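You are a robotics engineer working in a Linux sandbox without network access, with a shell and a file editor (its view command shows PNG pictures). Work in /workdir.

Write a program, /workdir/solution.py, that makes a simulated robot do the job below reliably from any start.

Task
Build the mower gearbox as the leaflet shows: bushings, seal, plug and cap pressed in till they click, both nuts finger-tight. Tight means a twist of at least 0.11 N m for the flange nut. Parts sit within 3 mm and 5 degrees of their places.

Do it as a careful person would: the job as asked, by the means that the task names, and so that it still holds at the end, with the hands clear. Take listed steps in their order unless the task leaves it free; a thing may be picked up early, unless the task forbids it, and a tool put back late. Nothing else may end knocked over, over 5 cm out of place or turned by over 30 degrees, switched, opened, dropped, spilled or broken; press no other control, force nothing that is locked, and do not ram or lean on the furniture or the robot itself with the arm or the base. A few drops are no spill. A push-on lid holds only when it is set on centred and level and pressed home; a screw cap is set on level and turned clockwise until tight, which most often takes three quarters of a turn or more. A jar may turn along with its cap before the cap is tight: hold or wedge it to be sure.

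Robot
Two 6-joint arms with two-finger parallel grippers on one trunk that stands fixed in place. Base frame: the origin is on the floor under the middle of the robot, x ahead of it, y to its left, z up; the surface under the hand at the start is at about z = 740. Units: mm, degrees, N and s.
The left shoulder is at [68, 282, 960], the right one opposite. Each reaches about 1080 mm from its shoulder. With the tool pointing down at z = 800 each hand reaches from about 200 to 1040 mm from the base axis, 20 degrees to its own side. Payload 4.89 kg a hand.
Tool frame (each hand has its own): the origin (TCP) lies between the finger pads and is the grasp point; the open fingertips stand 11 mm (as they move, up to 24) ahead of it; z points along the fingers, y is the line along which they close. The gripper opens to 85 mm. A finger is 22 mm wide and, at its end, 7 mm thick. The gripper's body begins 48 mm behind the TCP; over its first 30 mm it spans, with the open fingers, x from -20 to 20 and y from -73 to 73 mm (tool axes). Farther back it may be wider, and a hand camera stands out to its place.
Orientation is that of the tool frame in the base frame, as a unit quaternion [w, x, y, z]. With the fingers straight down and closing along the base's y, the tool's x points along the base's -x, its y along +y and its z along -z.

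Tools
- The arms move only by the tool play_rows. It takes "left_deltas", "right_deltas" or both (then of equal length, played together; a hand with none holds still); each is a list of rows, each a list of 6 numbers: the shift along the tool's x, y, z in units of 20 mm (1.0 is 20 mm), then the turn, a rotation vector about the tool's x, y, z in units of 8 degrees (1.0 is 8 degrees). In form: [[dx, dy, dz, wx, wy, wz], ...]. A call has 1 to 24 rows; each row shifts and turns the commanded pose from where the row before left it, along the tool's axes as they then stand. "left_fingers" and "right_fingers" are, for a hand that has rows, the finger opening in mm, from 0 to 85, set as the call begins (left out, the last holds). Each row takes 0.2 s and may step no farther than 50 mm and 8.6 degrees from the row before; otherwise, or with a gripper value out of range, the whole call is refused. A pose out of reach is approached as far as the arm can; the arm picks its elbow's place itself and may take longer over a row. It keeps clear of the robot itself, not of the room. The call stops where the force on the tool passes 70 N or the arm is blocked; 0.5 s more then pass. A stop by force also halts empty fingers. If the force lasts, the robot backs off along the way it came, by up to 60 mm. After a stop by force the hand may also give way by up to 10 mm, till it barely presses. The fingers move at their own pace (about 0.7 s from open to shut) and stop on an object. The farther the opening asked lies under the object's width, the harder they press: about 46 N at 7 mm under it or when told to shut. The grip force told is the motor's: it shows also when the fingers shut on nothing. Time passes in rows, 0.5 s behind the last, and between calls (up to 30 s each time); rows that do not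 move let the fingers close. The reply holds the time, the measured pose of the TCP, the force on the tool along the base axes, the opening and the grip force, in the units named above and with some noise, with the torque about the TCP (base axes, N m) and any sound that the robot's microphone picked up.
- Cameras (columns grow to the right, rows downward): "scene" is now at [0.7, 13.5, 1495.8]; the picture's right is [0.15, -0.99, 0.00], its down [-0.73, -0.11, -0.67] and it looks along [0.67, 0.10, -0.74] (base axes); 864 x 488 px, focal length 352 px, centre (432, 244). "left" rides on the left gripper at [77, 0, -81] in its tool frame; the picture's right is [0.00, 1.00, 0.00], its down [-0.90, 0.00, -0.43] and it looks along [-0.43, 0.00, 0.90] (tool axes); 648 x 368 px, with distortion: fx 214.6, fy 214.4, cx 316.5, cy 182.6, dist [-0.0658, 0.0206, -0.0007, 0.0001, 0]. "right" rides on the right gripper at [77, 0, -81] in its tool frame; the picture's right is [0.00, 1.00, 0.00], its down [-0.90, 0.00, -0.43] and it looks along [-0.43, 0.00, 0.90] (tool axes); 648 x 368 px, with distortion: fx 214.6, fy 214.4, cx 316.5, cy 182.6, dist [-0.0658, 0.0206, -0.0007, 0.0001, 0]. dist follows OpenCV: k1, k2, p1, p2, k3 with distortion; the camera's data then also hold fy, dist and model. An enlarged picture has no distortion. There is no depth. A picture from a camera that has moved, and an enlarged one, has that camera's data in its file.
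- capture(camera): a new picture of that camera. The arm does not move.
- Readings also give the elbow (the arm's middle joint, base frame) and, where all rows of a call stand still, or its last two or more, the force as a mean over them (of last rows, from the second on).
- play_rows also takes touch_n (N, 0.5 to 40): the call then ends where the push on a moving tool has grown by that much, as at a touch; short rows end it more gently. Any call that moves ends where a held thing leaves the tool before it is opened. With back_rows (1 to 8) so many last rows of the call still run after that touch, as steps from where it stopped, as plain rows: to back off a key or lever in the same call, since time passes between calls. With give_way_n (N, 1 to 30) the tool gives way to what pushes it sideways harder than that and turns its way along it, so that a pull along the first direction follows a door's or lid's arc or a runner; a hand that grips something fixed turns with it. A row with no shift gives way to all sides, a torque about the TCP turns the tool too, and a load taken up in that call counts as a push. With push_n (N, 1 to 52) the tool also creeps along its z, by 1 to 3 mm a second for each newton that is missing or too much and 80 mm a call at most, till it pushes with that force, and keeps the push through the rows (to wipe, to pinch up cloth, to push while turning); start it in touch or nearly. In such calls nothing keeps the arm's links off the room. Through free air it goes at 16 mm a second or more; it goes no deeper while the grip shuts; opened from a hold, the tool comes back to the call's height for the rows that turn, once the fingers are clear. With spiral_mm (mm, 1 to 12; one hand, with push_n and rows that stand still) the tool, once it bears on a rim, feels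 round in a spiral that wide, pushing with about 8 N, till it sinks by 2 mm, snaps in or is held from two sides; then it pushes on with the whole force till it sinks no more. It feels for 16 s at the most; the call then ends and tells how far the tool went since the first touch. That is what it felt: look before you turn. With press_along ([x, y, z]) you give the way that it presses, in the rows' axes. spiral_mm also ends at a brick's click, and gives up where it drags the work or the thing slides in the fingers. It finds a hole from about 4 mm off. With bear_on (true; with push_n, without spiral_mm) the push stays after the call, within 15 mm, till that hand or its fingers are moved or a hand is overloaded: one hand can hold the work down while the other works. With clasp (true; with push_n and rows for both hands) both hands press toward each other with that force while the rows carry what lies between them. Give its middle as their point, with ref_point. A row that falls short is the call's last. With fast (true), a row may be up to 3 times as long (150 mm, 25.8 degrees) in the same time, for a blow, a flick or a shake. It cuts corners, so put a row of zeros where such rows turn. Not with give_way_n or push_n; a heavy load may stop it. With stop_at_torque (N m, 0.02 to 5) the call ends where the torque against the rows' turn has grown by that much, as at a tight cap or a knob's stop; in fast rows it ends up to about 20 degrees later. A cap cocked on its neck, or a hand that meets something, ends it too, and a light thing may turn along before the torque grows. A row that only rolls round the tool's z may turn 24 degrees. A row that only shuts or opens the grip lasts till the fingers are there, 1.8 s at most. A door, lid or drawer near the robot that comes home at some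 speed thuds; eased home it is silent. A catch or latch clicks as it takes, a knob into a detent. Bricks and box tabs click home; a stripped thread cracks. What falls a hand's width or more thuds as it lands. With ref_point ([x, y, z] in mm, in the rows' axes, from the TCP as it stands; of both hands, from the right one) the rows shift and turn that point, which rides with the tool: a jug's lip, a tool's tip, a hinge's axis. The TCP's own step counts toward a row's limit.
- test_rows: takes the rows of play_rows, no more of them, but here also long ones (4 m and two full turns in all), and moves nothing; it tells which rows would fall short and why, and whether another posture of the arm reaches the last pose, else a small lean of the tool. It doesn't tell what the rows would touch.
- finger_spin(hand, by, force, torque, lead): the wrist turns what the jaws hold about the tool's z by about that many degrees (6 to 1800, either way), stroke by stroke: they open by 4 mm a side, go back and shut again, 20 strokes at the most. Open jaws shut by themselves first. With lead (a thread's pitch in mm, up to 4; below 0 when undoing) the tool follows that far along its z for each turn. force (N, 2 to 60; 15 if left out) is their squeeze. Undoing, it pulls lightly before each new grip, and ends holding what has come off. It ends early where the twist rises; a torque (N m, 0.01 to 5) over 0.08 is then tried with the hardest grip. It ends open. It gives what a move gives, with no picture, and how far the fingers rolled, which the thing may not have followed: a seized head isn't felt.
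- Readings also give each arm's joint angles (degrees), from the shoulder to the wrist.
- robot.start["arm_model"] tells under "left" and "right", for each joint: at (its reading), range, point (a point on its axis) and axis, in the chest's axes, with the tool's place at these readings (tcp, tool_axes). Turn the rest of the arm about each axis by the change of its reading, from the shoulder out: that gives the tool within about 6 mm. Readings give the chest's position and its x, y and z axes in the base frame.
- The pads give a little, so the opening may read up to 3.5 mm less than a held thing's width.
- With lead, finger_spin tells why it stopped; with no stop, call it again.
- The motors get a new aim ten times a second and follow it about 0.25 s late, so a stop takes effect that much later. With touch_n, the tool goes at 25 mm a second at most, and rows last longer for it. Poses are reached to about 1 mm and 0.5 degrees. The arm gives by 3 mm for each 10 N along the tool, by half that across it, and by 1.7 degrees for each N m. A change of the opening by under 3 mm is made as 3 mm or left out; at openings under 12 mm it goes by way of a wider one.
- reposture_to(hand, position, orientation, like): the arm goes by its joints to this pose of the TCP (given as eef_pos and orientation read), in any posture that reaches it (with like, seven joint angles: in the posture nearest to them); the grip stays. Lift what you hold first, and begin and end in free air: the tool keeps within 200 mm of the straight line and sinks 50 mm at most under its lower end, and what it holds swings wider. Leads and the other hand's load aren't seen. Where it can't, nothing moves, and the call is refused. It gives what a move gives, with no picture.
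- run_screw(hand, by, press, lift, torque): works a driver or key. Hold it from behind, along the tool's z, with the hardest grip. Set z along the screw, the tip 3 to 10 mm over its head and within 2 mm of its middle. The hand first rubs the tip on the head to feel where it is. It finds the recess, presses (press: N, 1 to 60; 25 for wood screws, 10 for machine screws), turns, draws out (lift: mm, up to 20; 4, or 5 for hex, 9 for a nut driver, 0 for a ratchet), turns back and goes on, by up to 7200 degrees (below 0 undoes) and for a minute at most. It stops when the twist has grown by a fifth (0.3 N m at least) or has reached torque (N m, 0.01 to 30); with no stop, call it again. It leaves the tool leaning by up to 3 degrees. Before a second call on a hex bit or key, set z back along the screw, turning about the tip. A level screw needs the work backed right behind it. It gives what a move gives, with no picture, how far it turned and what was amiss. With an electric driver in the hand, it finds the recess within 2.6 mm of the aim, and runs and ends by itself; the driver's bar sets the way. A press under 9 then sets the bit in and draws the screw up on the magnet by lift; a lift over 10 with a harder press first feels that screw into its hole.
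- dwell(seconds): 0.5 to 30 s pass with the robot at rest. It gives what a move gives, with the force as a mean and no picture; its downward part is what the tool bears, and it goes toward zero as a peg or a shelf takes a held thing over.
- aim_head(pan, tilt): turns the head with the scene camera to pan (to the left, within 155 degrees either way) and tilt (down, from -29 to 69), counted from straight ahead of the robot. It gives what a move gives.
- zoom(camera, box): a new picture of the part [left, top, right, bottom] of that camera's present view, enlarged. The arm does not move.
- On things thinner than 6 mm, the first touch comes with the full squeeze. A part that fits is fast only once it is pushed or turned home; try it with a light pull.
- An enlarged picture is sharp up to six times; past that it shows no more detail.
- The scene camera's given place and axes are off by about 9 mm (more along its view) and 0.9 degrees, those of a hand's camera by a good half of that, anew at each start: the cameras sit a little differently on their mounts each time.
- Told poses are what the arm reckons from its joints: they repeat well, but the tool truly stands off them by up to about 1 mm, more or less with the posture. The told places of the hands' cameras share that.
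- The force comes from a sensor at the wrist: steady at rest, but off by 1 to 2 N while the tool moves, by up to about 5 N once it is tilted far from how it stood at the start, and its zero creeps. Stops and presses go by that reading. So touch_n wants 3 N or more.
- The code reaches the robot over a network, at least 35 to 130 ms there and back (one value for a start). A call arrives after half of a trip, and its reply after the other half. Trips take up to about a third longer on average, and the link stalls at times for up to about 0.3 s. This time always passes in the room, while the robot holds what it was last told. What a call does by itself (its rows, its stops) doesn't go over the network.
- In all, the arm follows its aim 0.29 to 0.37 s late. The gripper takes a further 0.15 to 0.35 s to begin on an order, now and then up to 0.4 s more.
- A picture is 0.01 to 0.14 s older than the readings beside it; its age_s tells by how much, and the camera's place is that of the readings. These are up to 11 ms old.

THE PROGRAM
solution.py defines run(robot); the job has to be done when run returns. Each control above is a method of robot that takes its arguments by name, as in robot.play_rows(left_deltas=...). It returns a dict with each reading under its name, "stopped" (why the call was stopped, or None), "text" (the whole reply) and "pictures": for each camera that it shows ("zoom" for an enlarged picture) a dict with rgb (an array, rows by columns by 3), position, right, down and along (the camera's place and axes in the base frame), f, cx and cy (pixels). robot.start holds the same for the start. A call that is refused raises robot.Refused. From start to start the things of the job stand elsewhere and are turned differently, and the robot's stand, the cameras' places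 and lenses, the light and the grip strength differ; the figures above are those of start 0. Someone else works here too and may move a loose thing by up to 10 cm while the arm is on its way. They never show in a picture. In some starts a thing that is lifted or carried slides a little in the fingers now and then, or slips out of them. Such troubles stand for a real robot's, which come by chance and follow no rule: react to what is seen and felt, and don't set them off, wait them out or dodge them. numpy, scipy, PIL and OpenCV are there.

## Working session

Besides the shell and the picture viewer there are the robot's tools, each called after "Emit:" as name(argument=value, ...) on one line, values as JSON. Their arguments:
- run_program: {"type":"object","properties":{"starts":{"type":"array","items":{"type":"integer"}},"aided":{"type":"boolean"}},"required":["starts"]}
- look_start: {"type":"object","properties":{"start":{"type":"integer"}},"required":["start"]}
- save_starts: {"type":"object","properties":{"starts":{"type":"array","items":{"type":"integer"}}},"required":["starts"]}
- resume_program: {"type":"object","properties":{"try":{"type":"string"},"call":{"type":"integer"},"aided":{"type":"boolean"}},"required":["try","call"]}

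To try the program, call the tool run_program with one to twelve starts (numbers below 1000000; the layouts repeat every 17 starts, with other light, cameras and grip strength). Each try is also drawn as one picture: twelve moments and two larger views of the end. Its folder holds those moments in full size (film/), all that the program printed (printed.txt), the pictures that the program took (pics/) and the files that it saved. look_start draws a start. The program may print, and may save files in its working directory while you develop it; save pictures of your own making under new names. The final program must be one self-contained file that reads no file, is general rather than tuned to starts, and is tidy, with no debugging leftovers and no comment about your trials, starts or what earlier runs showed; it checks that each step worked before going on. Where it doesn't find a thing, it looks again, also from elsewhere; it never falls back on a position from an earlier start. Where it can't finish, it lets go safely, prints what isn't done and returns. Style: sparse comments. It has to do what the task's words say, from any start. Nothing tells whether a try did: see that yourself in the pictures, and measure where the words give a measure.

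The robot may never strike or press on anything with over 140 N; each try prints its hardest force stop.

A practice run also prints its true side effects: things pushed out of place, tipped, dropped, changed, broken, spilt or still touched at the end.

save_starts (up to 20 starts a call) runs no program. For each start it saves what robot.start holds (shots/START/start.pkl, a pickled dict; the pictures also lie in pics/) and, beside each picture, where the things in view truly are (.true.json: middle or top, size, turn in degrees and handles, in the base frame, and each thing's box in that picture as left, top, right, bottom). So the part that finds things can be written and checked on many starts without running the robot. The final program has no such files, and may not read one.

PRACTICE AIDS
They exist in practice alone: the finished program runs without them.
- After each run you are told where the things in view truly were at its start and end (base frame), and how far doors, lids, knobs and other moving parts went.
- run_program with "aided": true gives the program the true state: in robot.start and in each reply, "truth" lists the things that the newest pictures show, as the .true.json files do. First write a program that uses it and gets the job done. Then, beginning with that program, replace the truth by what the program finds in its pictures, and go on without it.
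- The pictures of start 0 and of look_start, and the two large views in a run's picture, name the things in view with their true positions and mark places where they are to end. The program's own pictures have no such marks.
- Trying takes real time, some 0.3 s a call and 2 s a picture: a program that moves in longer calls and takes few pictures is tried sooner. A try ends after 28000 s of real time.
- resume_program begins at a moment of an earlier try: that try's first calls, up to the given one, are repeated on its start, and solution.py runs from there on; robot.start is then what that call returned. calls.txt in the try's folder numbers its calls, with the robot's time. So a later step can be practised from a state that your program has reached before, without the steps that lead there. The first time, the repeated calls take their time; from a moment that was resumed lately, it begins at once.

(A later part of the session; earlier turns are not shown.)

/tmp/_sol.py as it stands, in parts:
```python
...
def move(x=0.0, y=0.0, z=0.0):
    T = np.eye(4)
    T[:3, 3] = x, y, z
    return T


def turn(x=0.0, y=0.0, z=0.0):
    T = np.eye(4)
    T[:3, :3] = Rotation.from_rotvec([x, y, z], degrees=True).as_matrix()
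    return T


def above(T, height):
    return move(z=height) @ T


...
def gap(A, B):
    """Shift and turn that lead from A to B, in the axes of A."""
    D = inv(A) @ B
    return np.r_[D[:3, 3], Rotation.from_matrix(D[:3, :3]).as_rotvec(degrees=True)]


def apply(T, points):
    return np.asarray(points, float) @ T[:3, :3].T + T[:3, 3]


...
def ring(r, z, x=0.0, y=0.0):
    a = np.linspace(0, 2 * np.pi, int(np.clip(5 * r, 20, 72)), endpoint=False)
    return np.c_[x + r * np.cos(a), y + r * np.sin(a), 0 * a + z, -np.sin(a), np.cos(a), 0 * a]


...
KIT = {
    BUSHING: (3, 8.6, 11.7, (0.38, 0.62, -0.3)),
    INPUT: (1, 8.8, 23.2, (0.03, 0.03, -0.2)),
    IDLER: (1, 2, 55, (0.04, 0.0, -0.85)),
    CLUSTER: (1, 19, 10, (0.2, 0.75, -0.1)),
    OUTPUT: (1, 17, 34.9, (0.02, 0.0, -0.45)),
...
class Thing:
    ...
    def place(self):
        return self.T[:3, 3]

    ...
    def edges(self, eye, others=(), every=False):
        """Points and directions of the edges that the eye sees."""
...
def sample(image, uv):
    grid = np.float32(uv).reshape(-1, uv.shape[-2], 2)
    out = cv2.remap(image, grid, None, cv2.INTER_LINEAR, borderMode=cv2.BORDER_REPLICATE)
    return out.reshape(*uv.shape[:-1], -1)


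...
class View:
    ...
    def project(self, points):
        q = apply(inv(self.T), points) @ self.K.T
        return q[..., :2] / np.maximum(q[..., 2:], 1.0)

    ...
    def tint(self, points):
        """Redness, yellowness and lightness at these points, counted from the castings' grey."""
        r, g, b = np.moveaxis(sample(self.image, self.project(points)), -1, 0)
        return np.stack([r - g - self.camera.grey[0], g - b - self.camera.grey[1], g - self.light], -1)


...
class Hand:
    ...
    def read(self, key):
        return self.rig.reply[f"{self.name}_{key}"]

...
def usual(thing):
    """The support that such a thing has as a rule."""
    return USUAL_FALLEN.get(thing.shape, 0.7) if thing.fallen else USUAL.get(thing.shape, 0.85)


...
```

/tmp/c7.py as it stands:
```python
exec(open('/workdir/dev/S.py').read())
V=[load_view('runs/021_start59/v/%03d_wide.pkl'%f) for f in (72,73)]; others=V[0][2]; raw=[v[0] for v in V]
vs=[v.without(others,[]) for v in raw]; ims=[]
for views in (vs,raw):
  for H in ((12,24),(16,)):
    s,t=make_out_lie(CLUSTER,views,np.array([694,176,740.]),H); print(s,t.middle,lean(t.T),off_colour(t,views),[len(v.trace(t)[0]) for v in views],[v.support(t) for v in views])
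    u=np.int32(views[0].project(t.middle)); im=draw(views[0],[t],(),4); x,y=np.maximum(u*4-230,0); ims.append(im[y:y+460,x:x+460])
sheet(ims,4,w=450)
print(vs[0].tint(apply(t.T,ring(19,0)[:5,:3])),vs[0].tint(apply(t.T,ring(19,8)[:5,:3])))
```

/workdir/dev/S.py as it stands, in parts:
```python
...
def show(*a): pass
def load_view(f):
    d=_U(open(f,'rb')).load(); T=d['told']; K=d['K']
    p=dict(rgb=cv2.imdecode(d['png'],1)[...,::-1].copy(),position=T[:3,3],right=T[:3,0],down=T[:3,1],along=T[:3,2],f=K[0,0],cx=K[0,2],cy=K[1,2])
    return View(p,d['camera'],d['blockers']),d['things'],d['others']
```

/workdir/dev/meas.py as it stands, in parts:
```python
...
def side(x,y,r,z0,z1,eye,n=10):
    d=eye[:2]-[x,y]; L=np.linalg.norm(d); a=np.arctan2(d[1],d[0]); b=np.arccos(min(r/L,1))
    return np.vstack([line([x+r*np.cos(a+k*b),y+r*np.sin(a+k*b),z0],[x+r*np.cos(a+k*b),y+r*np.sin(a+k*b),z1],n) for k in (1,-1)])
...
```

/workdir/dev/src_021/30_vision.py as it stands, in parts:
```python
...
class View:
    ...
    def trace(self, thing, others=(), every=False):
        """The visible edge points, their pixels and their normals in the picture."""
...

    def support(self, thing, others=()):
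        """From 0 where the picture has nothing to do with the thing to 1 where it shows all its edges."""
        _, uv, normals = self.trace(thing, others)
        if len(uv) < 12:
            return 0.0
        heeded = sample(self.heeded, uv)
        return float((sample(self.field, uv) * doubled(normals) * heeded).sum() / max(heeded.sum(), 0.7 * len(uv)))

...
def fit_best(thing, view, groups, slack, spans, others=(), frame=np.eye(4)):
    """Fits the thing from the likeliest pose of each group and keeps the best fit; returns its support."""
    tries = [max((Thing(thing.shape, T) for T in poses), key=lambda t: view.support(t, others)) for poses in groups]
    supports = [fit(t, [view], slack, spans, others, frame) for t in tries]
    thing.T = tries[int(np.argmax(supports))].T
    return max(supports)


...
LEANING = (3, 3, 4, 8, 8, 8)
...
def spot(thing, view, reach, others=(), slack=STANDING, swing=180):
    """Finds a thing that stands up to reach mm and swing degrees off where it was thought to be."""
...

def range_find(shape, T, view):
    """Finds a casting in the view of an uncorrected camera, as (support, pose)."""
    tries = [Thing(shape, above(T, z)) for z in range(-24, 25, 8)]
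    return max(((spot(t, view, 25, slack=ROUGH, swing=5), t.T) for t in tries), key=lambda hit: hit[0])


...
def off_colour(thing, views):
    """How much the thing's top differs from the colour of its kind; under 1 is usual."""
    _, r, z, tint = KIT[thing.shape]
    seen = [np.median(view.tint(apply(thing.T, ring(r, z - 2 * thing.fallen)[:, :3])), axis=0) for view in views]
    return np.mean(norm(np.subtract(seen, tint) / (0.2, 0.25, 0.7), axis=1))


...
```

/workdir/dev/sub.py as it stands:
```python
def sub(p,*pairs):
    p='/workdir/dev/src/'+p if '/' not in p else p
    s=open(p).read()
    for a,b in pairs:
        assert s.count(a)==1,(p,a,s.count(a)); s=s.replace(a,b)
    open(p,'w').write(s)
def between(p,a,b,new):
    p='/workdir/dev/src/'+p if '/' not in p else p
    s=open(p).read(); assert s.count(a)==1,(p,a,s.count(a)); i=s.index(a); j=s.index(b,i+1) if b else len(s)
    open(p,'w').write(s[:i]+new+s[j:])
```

```bash
cd /workdir; cat /tmp/t4.py; echo -----; cat /tmp/t2.py; echo ----; cat dev/falls.py; echo ----; cat dev/tail_drop.py
```

```text
import sys; sys.path.insert(0,'/workdir/dev')
from falls import *
import S
F=falls(); ims=[]; cache={}
sel=[int(a) for a in sys.argv[1:] if a.isdigit()]
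if not sel: S.note=lambda *a:0
for k,f in enumerate(F):
    if not f['true'] or (sel and k not in sel) or ('-e' in sys.argv and k%2) or ('-o' in sys.argv and not k%2): continue
    vs=[load_view(p) for p in f['wide']]; others=vs[0][2]; vs=[v[0] for v in vs]; tr=f['true']; c=np.array(tr['centre'],float)
    if f['dir'] not in cache:
        job=load_state(f['dir']+'/state_-1.pkl'); B=job.bench; G=scan_views(f['dir'])
        for g,h in zip(G,job.hands):
            for v in g: v.camera=h.camera
        m,seen=B.marks([v.without(job.things()) for v in sum(G,[])]); B.clutter=0.8*cv2.dilate(np.where(seen,m,0.5).astype('f4'),np.ones((5,5))); cache[f['dir']]=B,B.clutter
        for t in job.things(): paint(B.clutter,t.skin(),16,0) if t.shape in (CASE,COVER) else 0
    B,cl=cache[f['dir']]; B.clutter=cl.copy()
    prev=[(np.array(g['true']['centre']),g['shape']) for g in F[:k] if g['dir']==f['dir'] and g['true']]
    t0=time.time(); out=B.strays(vs,[f['shape']],others); out.sort(key=lambda h:-h[0])
    good=[(m,t) for m,t in out if norm(t.middle[:2]-c[:2])<8+f['shape'].size/3]; bad=[(m,t) for m,t in out if norm(t.middle[:2]-c[:2])>=8+f['shape'].size and not any(norm(t.middle[:2]-q[:2])<s.size+15 for q,s in prev)]
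    g=good[0] if good else (0,None); b=bad[0] if bad else (0,None)
    d=lambda h: '%.2f t%3.0f z%2.0f'%(h[0],lean(h[1].T),h[1].skin()[:,2].min()-740) if h[1] else '-'
    print(k,f['name'][:6],tr['tilt'],d(g),'| bad',d(b),'%.0fs'%(time.time()-t0),'<<<<' if g[0]<max(b[0],.55) else '',flush=True)
    if sel:
        for v in vs: ims.append(label(draw(v,[b[1]] if b[1] else [],col=(0,0,255),im=draw(v,[g[1]] if g[1] else [])),str(k)))
if sel: sheet(ims,2,w=800)
-----
import sys; sys.path.insert(0,'/workdir/dev')
from falls import *
import S; FOUND=S.FOUND=[]
F=falls(); ims=[]; rng=np.random.default_rng(0)
sel=[int(a) for a in sys.argv[1:]]
for k,f in enumerate(F):
    if not f['near'] or (sel and k not in sel): continue
    vs=[load_view(p) for p in f['near']]; others=vs[0][2]; vs=[v[0] for v in vs]; tr=f['true']; c=np.array(tr['centre'],float)
    t0=time.time(); s,th=make_out_lie(f['shape'],vs,c+rng.normal(0,3,3),(0,8,16,24) if k==21 else (0,))
    def differs(a,b):
        d=a.T[:3,2]@b.T[:3,2]; d=abs(d) if a.shape in REVERSIBLE else d
        return d<0.95 or norm(a.middle-b.middle)>3
    second=max([x for x,t in FOUND if differs(t,th)],default=0)
    print(k,f['name'][:6],tr['tilt'],'%.2f/%.2f'%(s,second),'%.0f'%lean(th.T),'%.1f'%norm(th.middle-c-(0,0,vs[0].camera.bench-740)),'%.0fs'%(time.time()-t0),'<<<<' if abs(lean(th.T)-tr['tilt'])>4 or norm(th.middle-c)>4 else '')
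    for v in vs:
        im=draw(v,[th]); h,w=im.shape[:2]; im=im[:,max(0,(w-h)//2-20):(w+h)//2+20]; ims.append(label(cv2.resize(im,(380,340)),f"{k} {s:.2f}"))
sheet(ims,min(len(ims),4))
----
import sys; sys.path.insert(0,'/workdir/dev')
from S import *
import re,ast,os
def falls(pattern='019_start*'):
    out=[]
    for d in sorted(glob.glob('/workdir/runs/'+pattern)):
        cur=None
        for l in open(d+'/log.txt'):
            if l.startswith('DROP'): cur=dict(dir=d,wide=[],near=[],line=l); 
            m=re.match(r'TRUE (\d+) (\w+) ([a-z ]+) (None|\{.*)',l)
            if m:
                if not cur['wide'] and not cur['near']: out.append(cur)
                cur['name']=m[3]; cur['shape']={s.name:s for s in (COVER,*KIT)}[m[3]]; cur['true']=ast.literal_eval(m[4]); cur[m[2]].append(f'{d}/v/{int(m[1]):03d}_{m[2]}.pkl')
    return out
if __name__=='__main__':
    F=falls()
    for name in sys.argv[1:]:
        ims=[]
        for k,f in enumerate(F):
            if f['name'].startswith(name):
                for p in f['near']:
                    v,_,_=load_view(p); im=v.rgb[...,::-1].copy(); h,w=im.shape[:2]; im=im[:,max(0,(w-h)//2-20):(w+h)//2+20]
                    ims.append(label(cv2.resize(im,(380,340)),f"{k} {f['name'][:6]} t{f['true']['tilt']}"))
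        sheet(ims,4,f'/tmp/f_{name}.png')
    print(len(F),[(k,f['name'][:6],f['true'] and f['true']['tilt']) for k,f in enumerate(F)])
----
NAME = {CASE: 'gear case', COVER: 'gear cover', BUSHING: 'bronze bushing', INPUT: 'input shaft', IDLER: 'idler shaft', CLUSTER: 'cluster gear', OUTPUT: 'output gear', DOWEL: 'dowel pin', NUT: 'flange nut', PLUG: 'vent plug', SEAL: 'oil seal', PULLEY: 'drive pulley', CAP: 'push cap'}
_full = run
_examine = Finder.examine
def truths(job): t = job.rig.robot.truth or []; return t['things'] if isinstance(t, dict) else t
def examine(job, thing):
    ok = _examine(job, thing)
    LOG.write(f"EXAM {thing.shape.name} {ok} lean={lean(thing.T):.0f} {thing.middle} true={[(t['centre'], t['tilt']) for t in truths(job) if t['name'] == NAME[thing.shape] and norm(thing.middle[:2] - t['centre'][:2]) < 60]}\n")
    return ok
Finder.examine = examine
_strays = Bench.strays
def strays(B, views, shapes, known):
    for v in views[:2] * (len(views) < 5): show('wide', v, [], known)
    return _strays(B, views, shapes, known)
Bench.strays = strays
def slip(job, hand, path):
    """dev: plays the path with the fingers opened, then shuts them again as after a real slip"""
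    w = hand.opening; load, hand.load = hand.load, None
    job.rig.play({hand: hand.rows([*path, None])}, min(w + 14, 85)); hand.aim = hand.pose; hand.grip(max(hand.grasp.width - 10, 0)); hand.load = load
    load.T = hand.pose @ hand.hold
    LOG.write(f"DROP {load.shape.name} at {load.middle}\n")
    raise Trouble('injected slip')
def run(robot):
    if DROPS is not None and layout(robot) not in DROPS: return _full(robot)
    spy = Spy(robot)
    if RESUME: job = load(spy, RESUME[0])
    else: job = Builder(spy); job.persist(job.explore); save(job, -1)
    rng = np.random.default_rng(int(abs(robot.start['left_eef_pos'][0]) * 10) + SEED); t0 = job.rig.reply['time']
    def drop(thing):
        for pitch in PITCHES:
            plans = job.grasps(thing, pitch, GRIPS[thing.shape])
            if plans: break
        else: return
        job.take(plans[0]); hand = plans[0].hand
        places = job.bench.free_places(Thing(PULLEY, thing.T), job.things(), 5)
        if rng.random() < ONTOP: places = np.vstack([apply(t.T, rng.uniform(-1, 1, (9, 3)) * (60, 30, 0)) for t in job.things() if t.shape in LEDGES])
        places = places[hand.spans(places, 60) & (places[:, 0] > 500)]
        if not len(places): return job.put_down(hand)
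        P = places[rng.integers(len(places))]; yaw = hand.plane(tool(P, 0))[0]
        d = turn(z=rng.uniform(0, 360))[:3, 0] * rng.uniform(0.2, 1); T = tool(P - 60 * d, yaw, rng.choice([0, 0, 25, -25])); T = above(T, BENCH + CRUISE - hand.lowest(T))
        job.travel(hand, T); state['dropped'] = True
        slip(job, hand, [(move(*100 * d) @ T, 25 * norm(d) + 5)])
    def step(thing):
        if job.holder(): job.put_down(job.holder())
        if not state['dropped'] and thing in job.bench.loose and job.bench.stands(thing): drop(thing)
        if sum(t.shape is thing.shape for t in job.bench.loose) < KIT[thing.shape][0]: job.look_again(True)
        things = [t for t in job.bench.loose if t.shape is thing.shape]
        if len(things) < KIT[thing.shape][0]: raise Trouble('not found')
        for t in things: job.set_right(t)
    out = []; global ATTEMPTS; ATTEMPTS = 5
    order = [s for s in KIT for _ in range(KIT[s][0])]; rng.shuffle(order)
    for k, shape in enumerate(FIRST + order):
        if job.rig.reply['time'] - t0 > SECONDS: break
        things = [t for t in job.bench.loose if t.shape is shape]; state = dict(dropped=False); t1 = job.rig.reply['time']
        if len(things) < KIT[shape][0]: continue
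        save(job, k)
        try: job.persist(step, things[rng.integers(len(things))]); res = 'ok'
        except Trouble as t: res = 'FAIL ' + str(t)
        except Exception: res = 'CRASH'; note(traceback.format_exc())
        if res != 'ok':
            for h in job.hands:
                h.aim = h.pose
                if h.load: job.release(h)
            job.bench.loose = [t for t in job.bench.loose if t.shape not in KIT or job.bench.stands(t)]
        out.append(f"{shape.name[:6]} {res} {job.rig.reply['time'] - t1:.0f}"); LOG.write('RESULT ' + out[-1] + '\n')
    print(' | '.join(out))
    for h in job.hands: job.park(h)
DROPS, SEED, ONTOP, SECONDS, FIRST = None, 0, 0.35, 600, []
```

```bash
cd /workdir; cat >> /tmp/c7.py <<'E'
for v in vs:
    P=apply(t.T,ring(19,8)[::12,:3]); print(v.tint(P).round(2).tolist(), sample(v.rgb,v.project(P)).tolist(), v.light)
E
python3 /tmp/c7.py; grep -n "stray \[6[89]" runs/021_start59/log.txt | head -8
```

```text
0.29547304603807695 [676.57 177.1  772.63] 174.83583489485386 2.4192690579881364 [439, 409] [0.4149043457932348, 0.33604174628291905]
0.2934008889212524 [676.57 177.15 772.73] 174.71277895901596 2.4167285576605444 [438, 409] [0.4162689433989621, 0.3305328344435427]
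0.33941318679899374 [676.58 177.13 772.63] 174.7524107587864 2.416992169220814 [438, 409] [0.42936979669795394, 0.40945657690003356]
0.3377683470351773 [676.55 177.15 772.73] 174.8018199902757 2.417298873812544 [438, 409] [0.4274791093930821, 0.4080575846772725]
[[-0.11  0.14  0.38]
 [-0.11  0.14  0.38]
 [-0.11  0.14  0.38]
 [-0.11  0.14  0.38]
 [-0.12  0.15  0.38]] [[-0.11  0.14  0.38]
 [-0.11  0.14  0.38]
 [-0.11  0.14  0.38]
 [-0.11  0.14  0.38]
 [-0.11  0.15  0.38]]
[[-0.11, 0.14, 0.38], [-0.11, 0.25, 0.38], [-0.12, 0.49, 0.38], [-0.09, 0.53, 0.36], [-0.11, 0.38, 0.38], [-0.11, 0.17, 0.38]] [[255, 255, 203], [255, 255, 181], [254, 255, 139], [255, 249, 131], [255, 255, 157], [253, 253, 194]] 5.202479
[[-0.11, 0.09, 0.37], [-0.11, 0.12, 0.37], [-0.11, 0.41, 0.37], [-0.07, 0.57, 0.33], [-0.11, 0.52, 0.37], [-0.11, 0.27, 0.37]] [[254, 254, 212], [254, 254, 206], [255, 254, 151], [254, 245, 122], [255, 255, 136], [255, 255, 177]] 5.213437
205:      stray [686. 228.] 0.15 False 0.32 0.26 102.30 0.60
357:      stray [686. 184.] 0.15 True 0.25 1.09 90.00 -0.12
458:      stray [682. 304.] 0.17 False 0.14 2.00 123.00 -0.20
510:      stray [698. 168.] 0.48 True 0.56 3.01 175.19 0.21
516:      stray [698. 196.] 0.35 True 0.39 1.67 176.03 0.21
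589:      stray [682. 204.] 0.57 True 0.33 0.46 174.80 0.30
630:      stray [698. 168.] 0.49 True 0.56 3.00 174.92 0.23
636:      stray [698. 196.] 0.36 True 0.39 1.65 175.99 0.22
```

```bash
cd /workdir; cat > /tmp/e1.py <<'E'
exec(open('/workdir/dev/sub.py').read())
sub('30_vision.py',
('''    def support(self, thing, others=()):''',
'''    def sees(self, thing, others, share):
        """Whether more than this share of the thing's edges can show."""
        return len(self.trace(thing, others)[0]) > max(share * len(thing.edges(self.eye)[0]), 12)

    def support(self, thing, others=()):'''),
('''def range_find(shape, T, view):''',
'''def spot_casting(thing, view, reach, others):
    """Finds a level casting; it is fitted from several poses, since many of its edges run side by side."""
    before, slack = thing.T, (2, 2, 0.4, 0.005, 0.005, 3)
    spot(thing, view, reach, others, slack, 8)
    shifts = [(0, 0, 0), (4, 0, 0), (-4, 0, 0), *product([0], (-3.5, 3.5), (-2.5, 0, 2.5))]
    groups = [[before]] + [[thing.T @ move(x, y) @ turn(z=a)] for x, y, a in shifts]
    return fit_best(thing, view, groups, slack, (2.5, 2, 1.5, 1, 0.7), others)


def spot_leaning(thing, view, others):
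    """Finds a casting that may rest on something, as (support, pose)."""
    found = []
    for end, x, y in product((0, 180), (-20, -10, 0, 10, 20), (-14, -7, 0, 7, 14)):
        T = thing.T @ turn(z=end) @ move(z=24) @ turn(x, y) @ move(z=-24)
        seen = Thing(thing.shape, above(T, thing.place[2] - apply(T, thing.shape.skin)[:, 2].min()))
        found.append((spot(seen, view, 16, others, LEANING, 8), seen.T))
    return max(found, key=lambda hit: hit[0])


def range_find(shape, T, view):'''),
('''    """How much the thing's top differs from the colour of its kind; under 1 is usual."""
    _, r, z, tint = KIT[thing.shape]
    seen = [np.median(view.tint(apply(thing.T, ring(r, z - 2 * thing.fallen)[:, :3])), axis=0) for view in views]
    return np.mean(norm(np.subtract(seen, tint) / (0.2, 0.25, 0.7), axis=1))
''',
'''    """How much the thing's top differs from the colour of its kind; under 1 is usual, and a fallen part may glare."""
    _, r, z, tint = KIT[thing.shape]
    points = apply(thing.T, ring(r, z - 2 * thing.fallen)[:, :3])
    seen = [np.median(view.tint(points), axis=0) for view in views]
    glare = [np.mean(sample(view.rgb, view.project(points)).max(1) > 250) * thing.fallen for view in views]
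    return np.mean(norm(np.subtract(seen, tint) / (0.2, 0.25, 0.7), axis=1) / np.add(1, glare))
'''))
E
python3 /tmp/e1.py; grep -n "inspect cover" -A1 runs/021_start54/log.txt | cut -c1-200; grep "TRUTH" runs/021_start54/log.txt | tail -1; cat > /tmp/c8.py <<'E'
exec(open('/workdir/dev/S.py').read())
import sys
for f in sorted(glob.glob('runs/021_start*/v/*_inspect.pkl')):
    v,(t,),o=load_view(f)
    if t.shape in KIT: continue
    t0=time.process_time(); s0=v.support(t,o); a=Thing(t.shape,t.T); s1=spot_casting(a,v,10,o); t1=time.process_time()
    s2,T=spot_leaning(a,v,o) if s1<0.88 else (0,a.T)
    print(f[9:25],t.shape.name,'%.2f %.2f %.2f'%(s0,s1,s2),gap(t.T,a.T)[[0,1,5]],gap(a.T,T),'%.1f %.1f'%(t1-t0,time.process_time()-t1),flush=True)
E
python3 /tmp/c8.py
```

```text
421:      inspect cover 0.93 [ 0.09 -0.05  0.52] 0
422-      view 79 inspect
--
446:      inspect cover 0.74 [1.06 0.82 0.11] 0
447-      view 82 inspect
--
497:      inspect cover 0.74 [ 1.39  0.12 -0.02] 0
498-      view 86 inspect
--
534:      inspect cover 0.76 [1.75 0.06 0.01] 0
535-      view 90 inspect
--
583:      inspect cover 0.75 [1.73 1.33 0.03] 0
584-      view 94 inspect
--
598:      inspect cover 0.75 [ 1.74 -0.11 -0.06] 0
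599-      view 96 inspect
--
621:      inspect cover 0.75 [0.55 0.43 0.02] 0
622-      view 98 inspect
--
636:      inspect cover 0.74 [1.29 0.55 0.01] 0
637-      view 100 inspect
--
659:      inspect cover 0.75 [ 1.28  0.04 -0.01] 0
660-      view 102 inspect
--
674:      inspect cover 0.75 [ 1.87 -0.39  0.02] 0
675-      view 104 inspect
--
697:      inspect cover 0.75 [ 1.34  1.12 -0.01] 0
698-      view 106 inspect
--
722:      inspect cover 0.94 [-0.04  0.13 -0.08] 0
723-      view 109 inspect
TRUTH []
start51/v/082_in cover 0.90 0.90 0.00 [ 0.   -0.01  0.  ] [-0. -0.  0. -0. -0.  0.] 0.8 0.0
start53/v/000_in case 0.93 0.93 0.00 [-0.01  0.01 -0.  ] [ 0.  0.  0.  0. -0. -0.] 0.8 0.0
start53/v/086_in cover 0.93 0.93 0.00 [-0.    0.01 -0.  ] [ 0.  0.  0. -0.  0. -0.] 0.8 0.0
start54/v/079_in cover 0.93 0.93 0.00 [ 0.    0.01 -0.  ] [ 0.  0.  0. -0. -0.  0.] 0.8 0.0
start54/v/082_in cover 0.74 0.75 0.94 [-0.02  0.08 -0.02] [-3.26  0.53  5.23  0.57  3.97 -0.26] 0.8 8.3
start54/v/086_in cover 0.74 0.74 0.94 [-0.04  0.01  0.06] [-3.02  1.07  5.5   1.18  3.72 -0.35] 0.7 6.3
start54/v/090_in cover 0.76 0.76 0.94 [0.01 0.01 0.01] [-3.12  0.68  5.58  0.89  3.84 -0.2 ] 0.6 7.6
start54/v/094_in cover 0.75 0.76 0.94 [-0.    0.04  0.  ] [-3.32  0.58  5.2   0.75  4.02 -0.2 ] 0.8 8.4
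start54/v/096_in cover 0.75 0.76 0.95 [-0.    0.09 -0.09] [-3.04  0.87  5.46  1.14  3.75 -0.18] 0.8 8.4
start54/v/098_in cover 0.75 0.76 0.95 [ 0.03  0.07 -0.05] [-3.2   0.72  5.63  0.86  3.93 -0.3 ] 0.8 8.3
start54/v/100_in cover 0.74 0.75 0.94 [ 0.02  0.09 -0.08] [-3.12  0.75  5.64  0.92  3.86 -0.25] 0.8 8.4
start54/v/102_in cover 0.75 0.75 0.95 [-0.03  0.02  0.02] [-2.98  0.98  5.57  1.05  3.7  -0.31] 0.8 8.4
start54/v/104_in cover 0.75 0.76 0.95 [-0.    0.08 -0.05] [-3.12  0.95  5.36  1.21  3.83 -0.27] 0.8 8.3
start54/v/106_in cover 0.75 0.76 0.94 [-0.03  0.07 -0.04] [-3.21  0.59  5.32  0.66  3.91 -0.21] 0.8 8.4
start54/v/109_in cover 0.94 0.95 0.00 [-0.01  0.02  0.  ] [ 0. -0.  0. -0. -0.  0.] 0.7 0.0
start55/v/097_in cover 0.88 0.88 0.00 [ 0.03 -0.13 -0.06] [0. 0. 0. 0. 0. 0.] 0.8 0.0
start57/v/113_in cover 0.94 0.94 0.00 [ 0.  0. -0.] [-0.  0.  0. -0.  0. -0.] 0.8 0.0
start57/v/116_in cover 0.94 0.94 0.00 [0.   0.01 0.  ] [-0. -0. -0.  0. -0.  0.] 0.8 0.0
start58/v/116_in cover 0.91 0.92 0.00 [-0.   -0.04  0.01] [ 0.  0. -0.  0.  0. -0.] 0.7 0.0
start59/v/000_in case 0.93 0.93 0.00 [0.01 0.   0.  ] [ 0.  0.  0. -0. -0. -0.] 0.8 0.0
start60/v/075_in cover 0.94 0.94 0.00 [-0.    0.01 -0.  ] [ 0.  0.  0. -0. -0. -0.] 0.8 0.0
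start61/v/000_in case 0.92 0.92 0.00 [-0.    0.01  0.  ] [ 0.  0.  0.  0. -0.  0.] 0.9 0.0
start62/v/125_in cover 0.96 0.96 0.00 [-0.    0.01  0.  ] [ 0.  0.  0.  0. -0. -0.] 0.8 0.0
```

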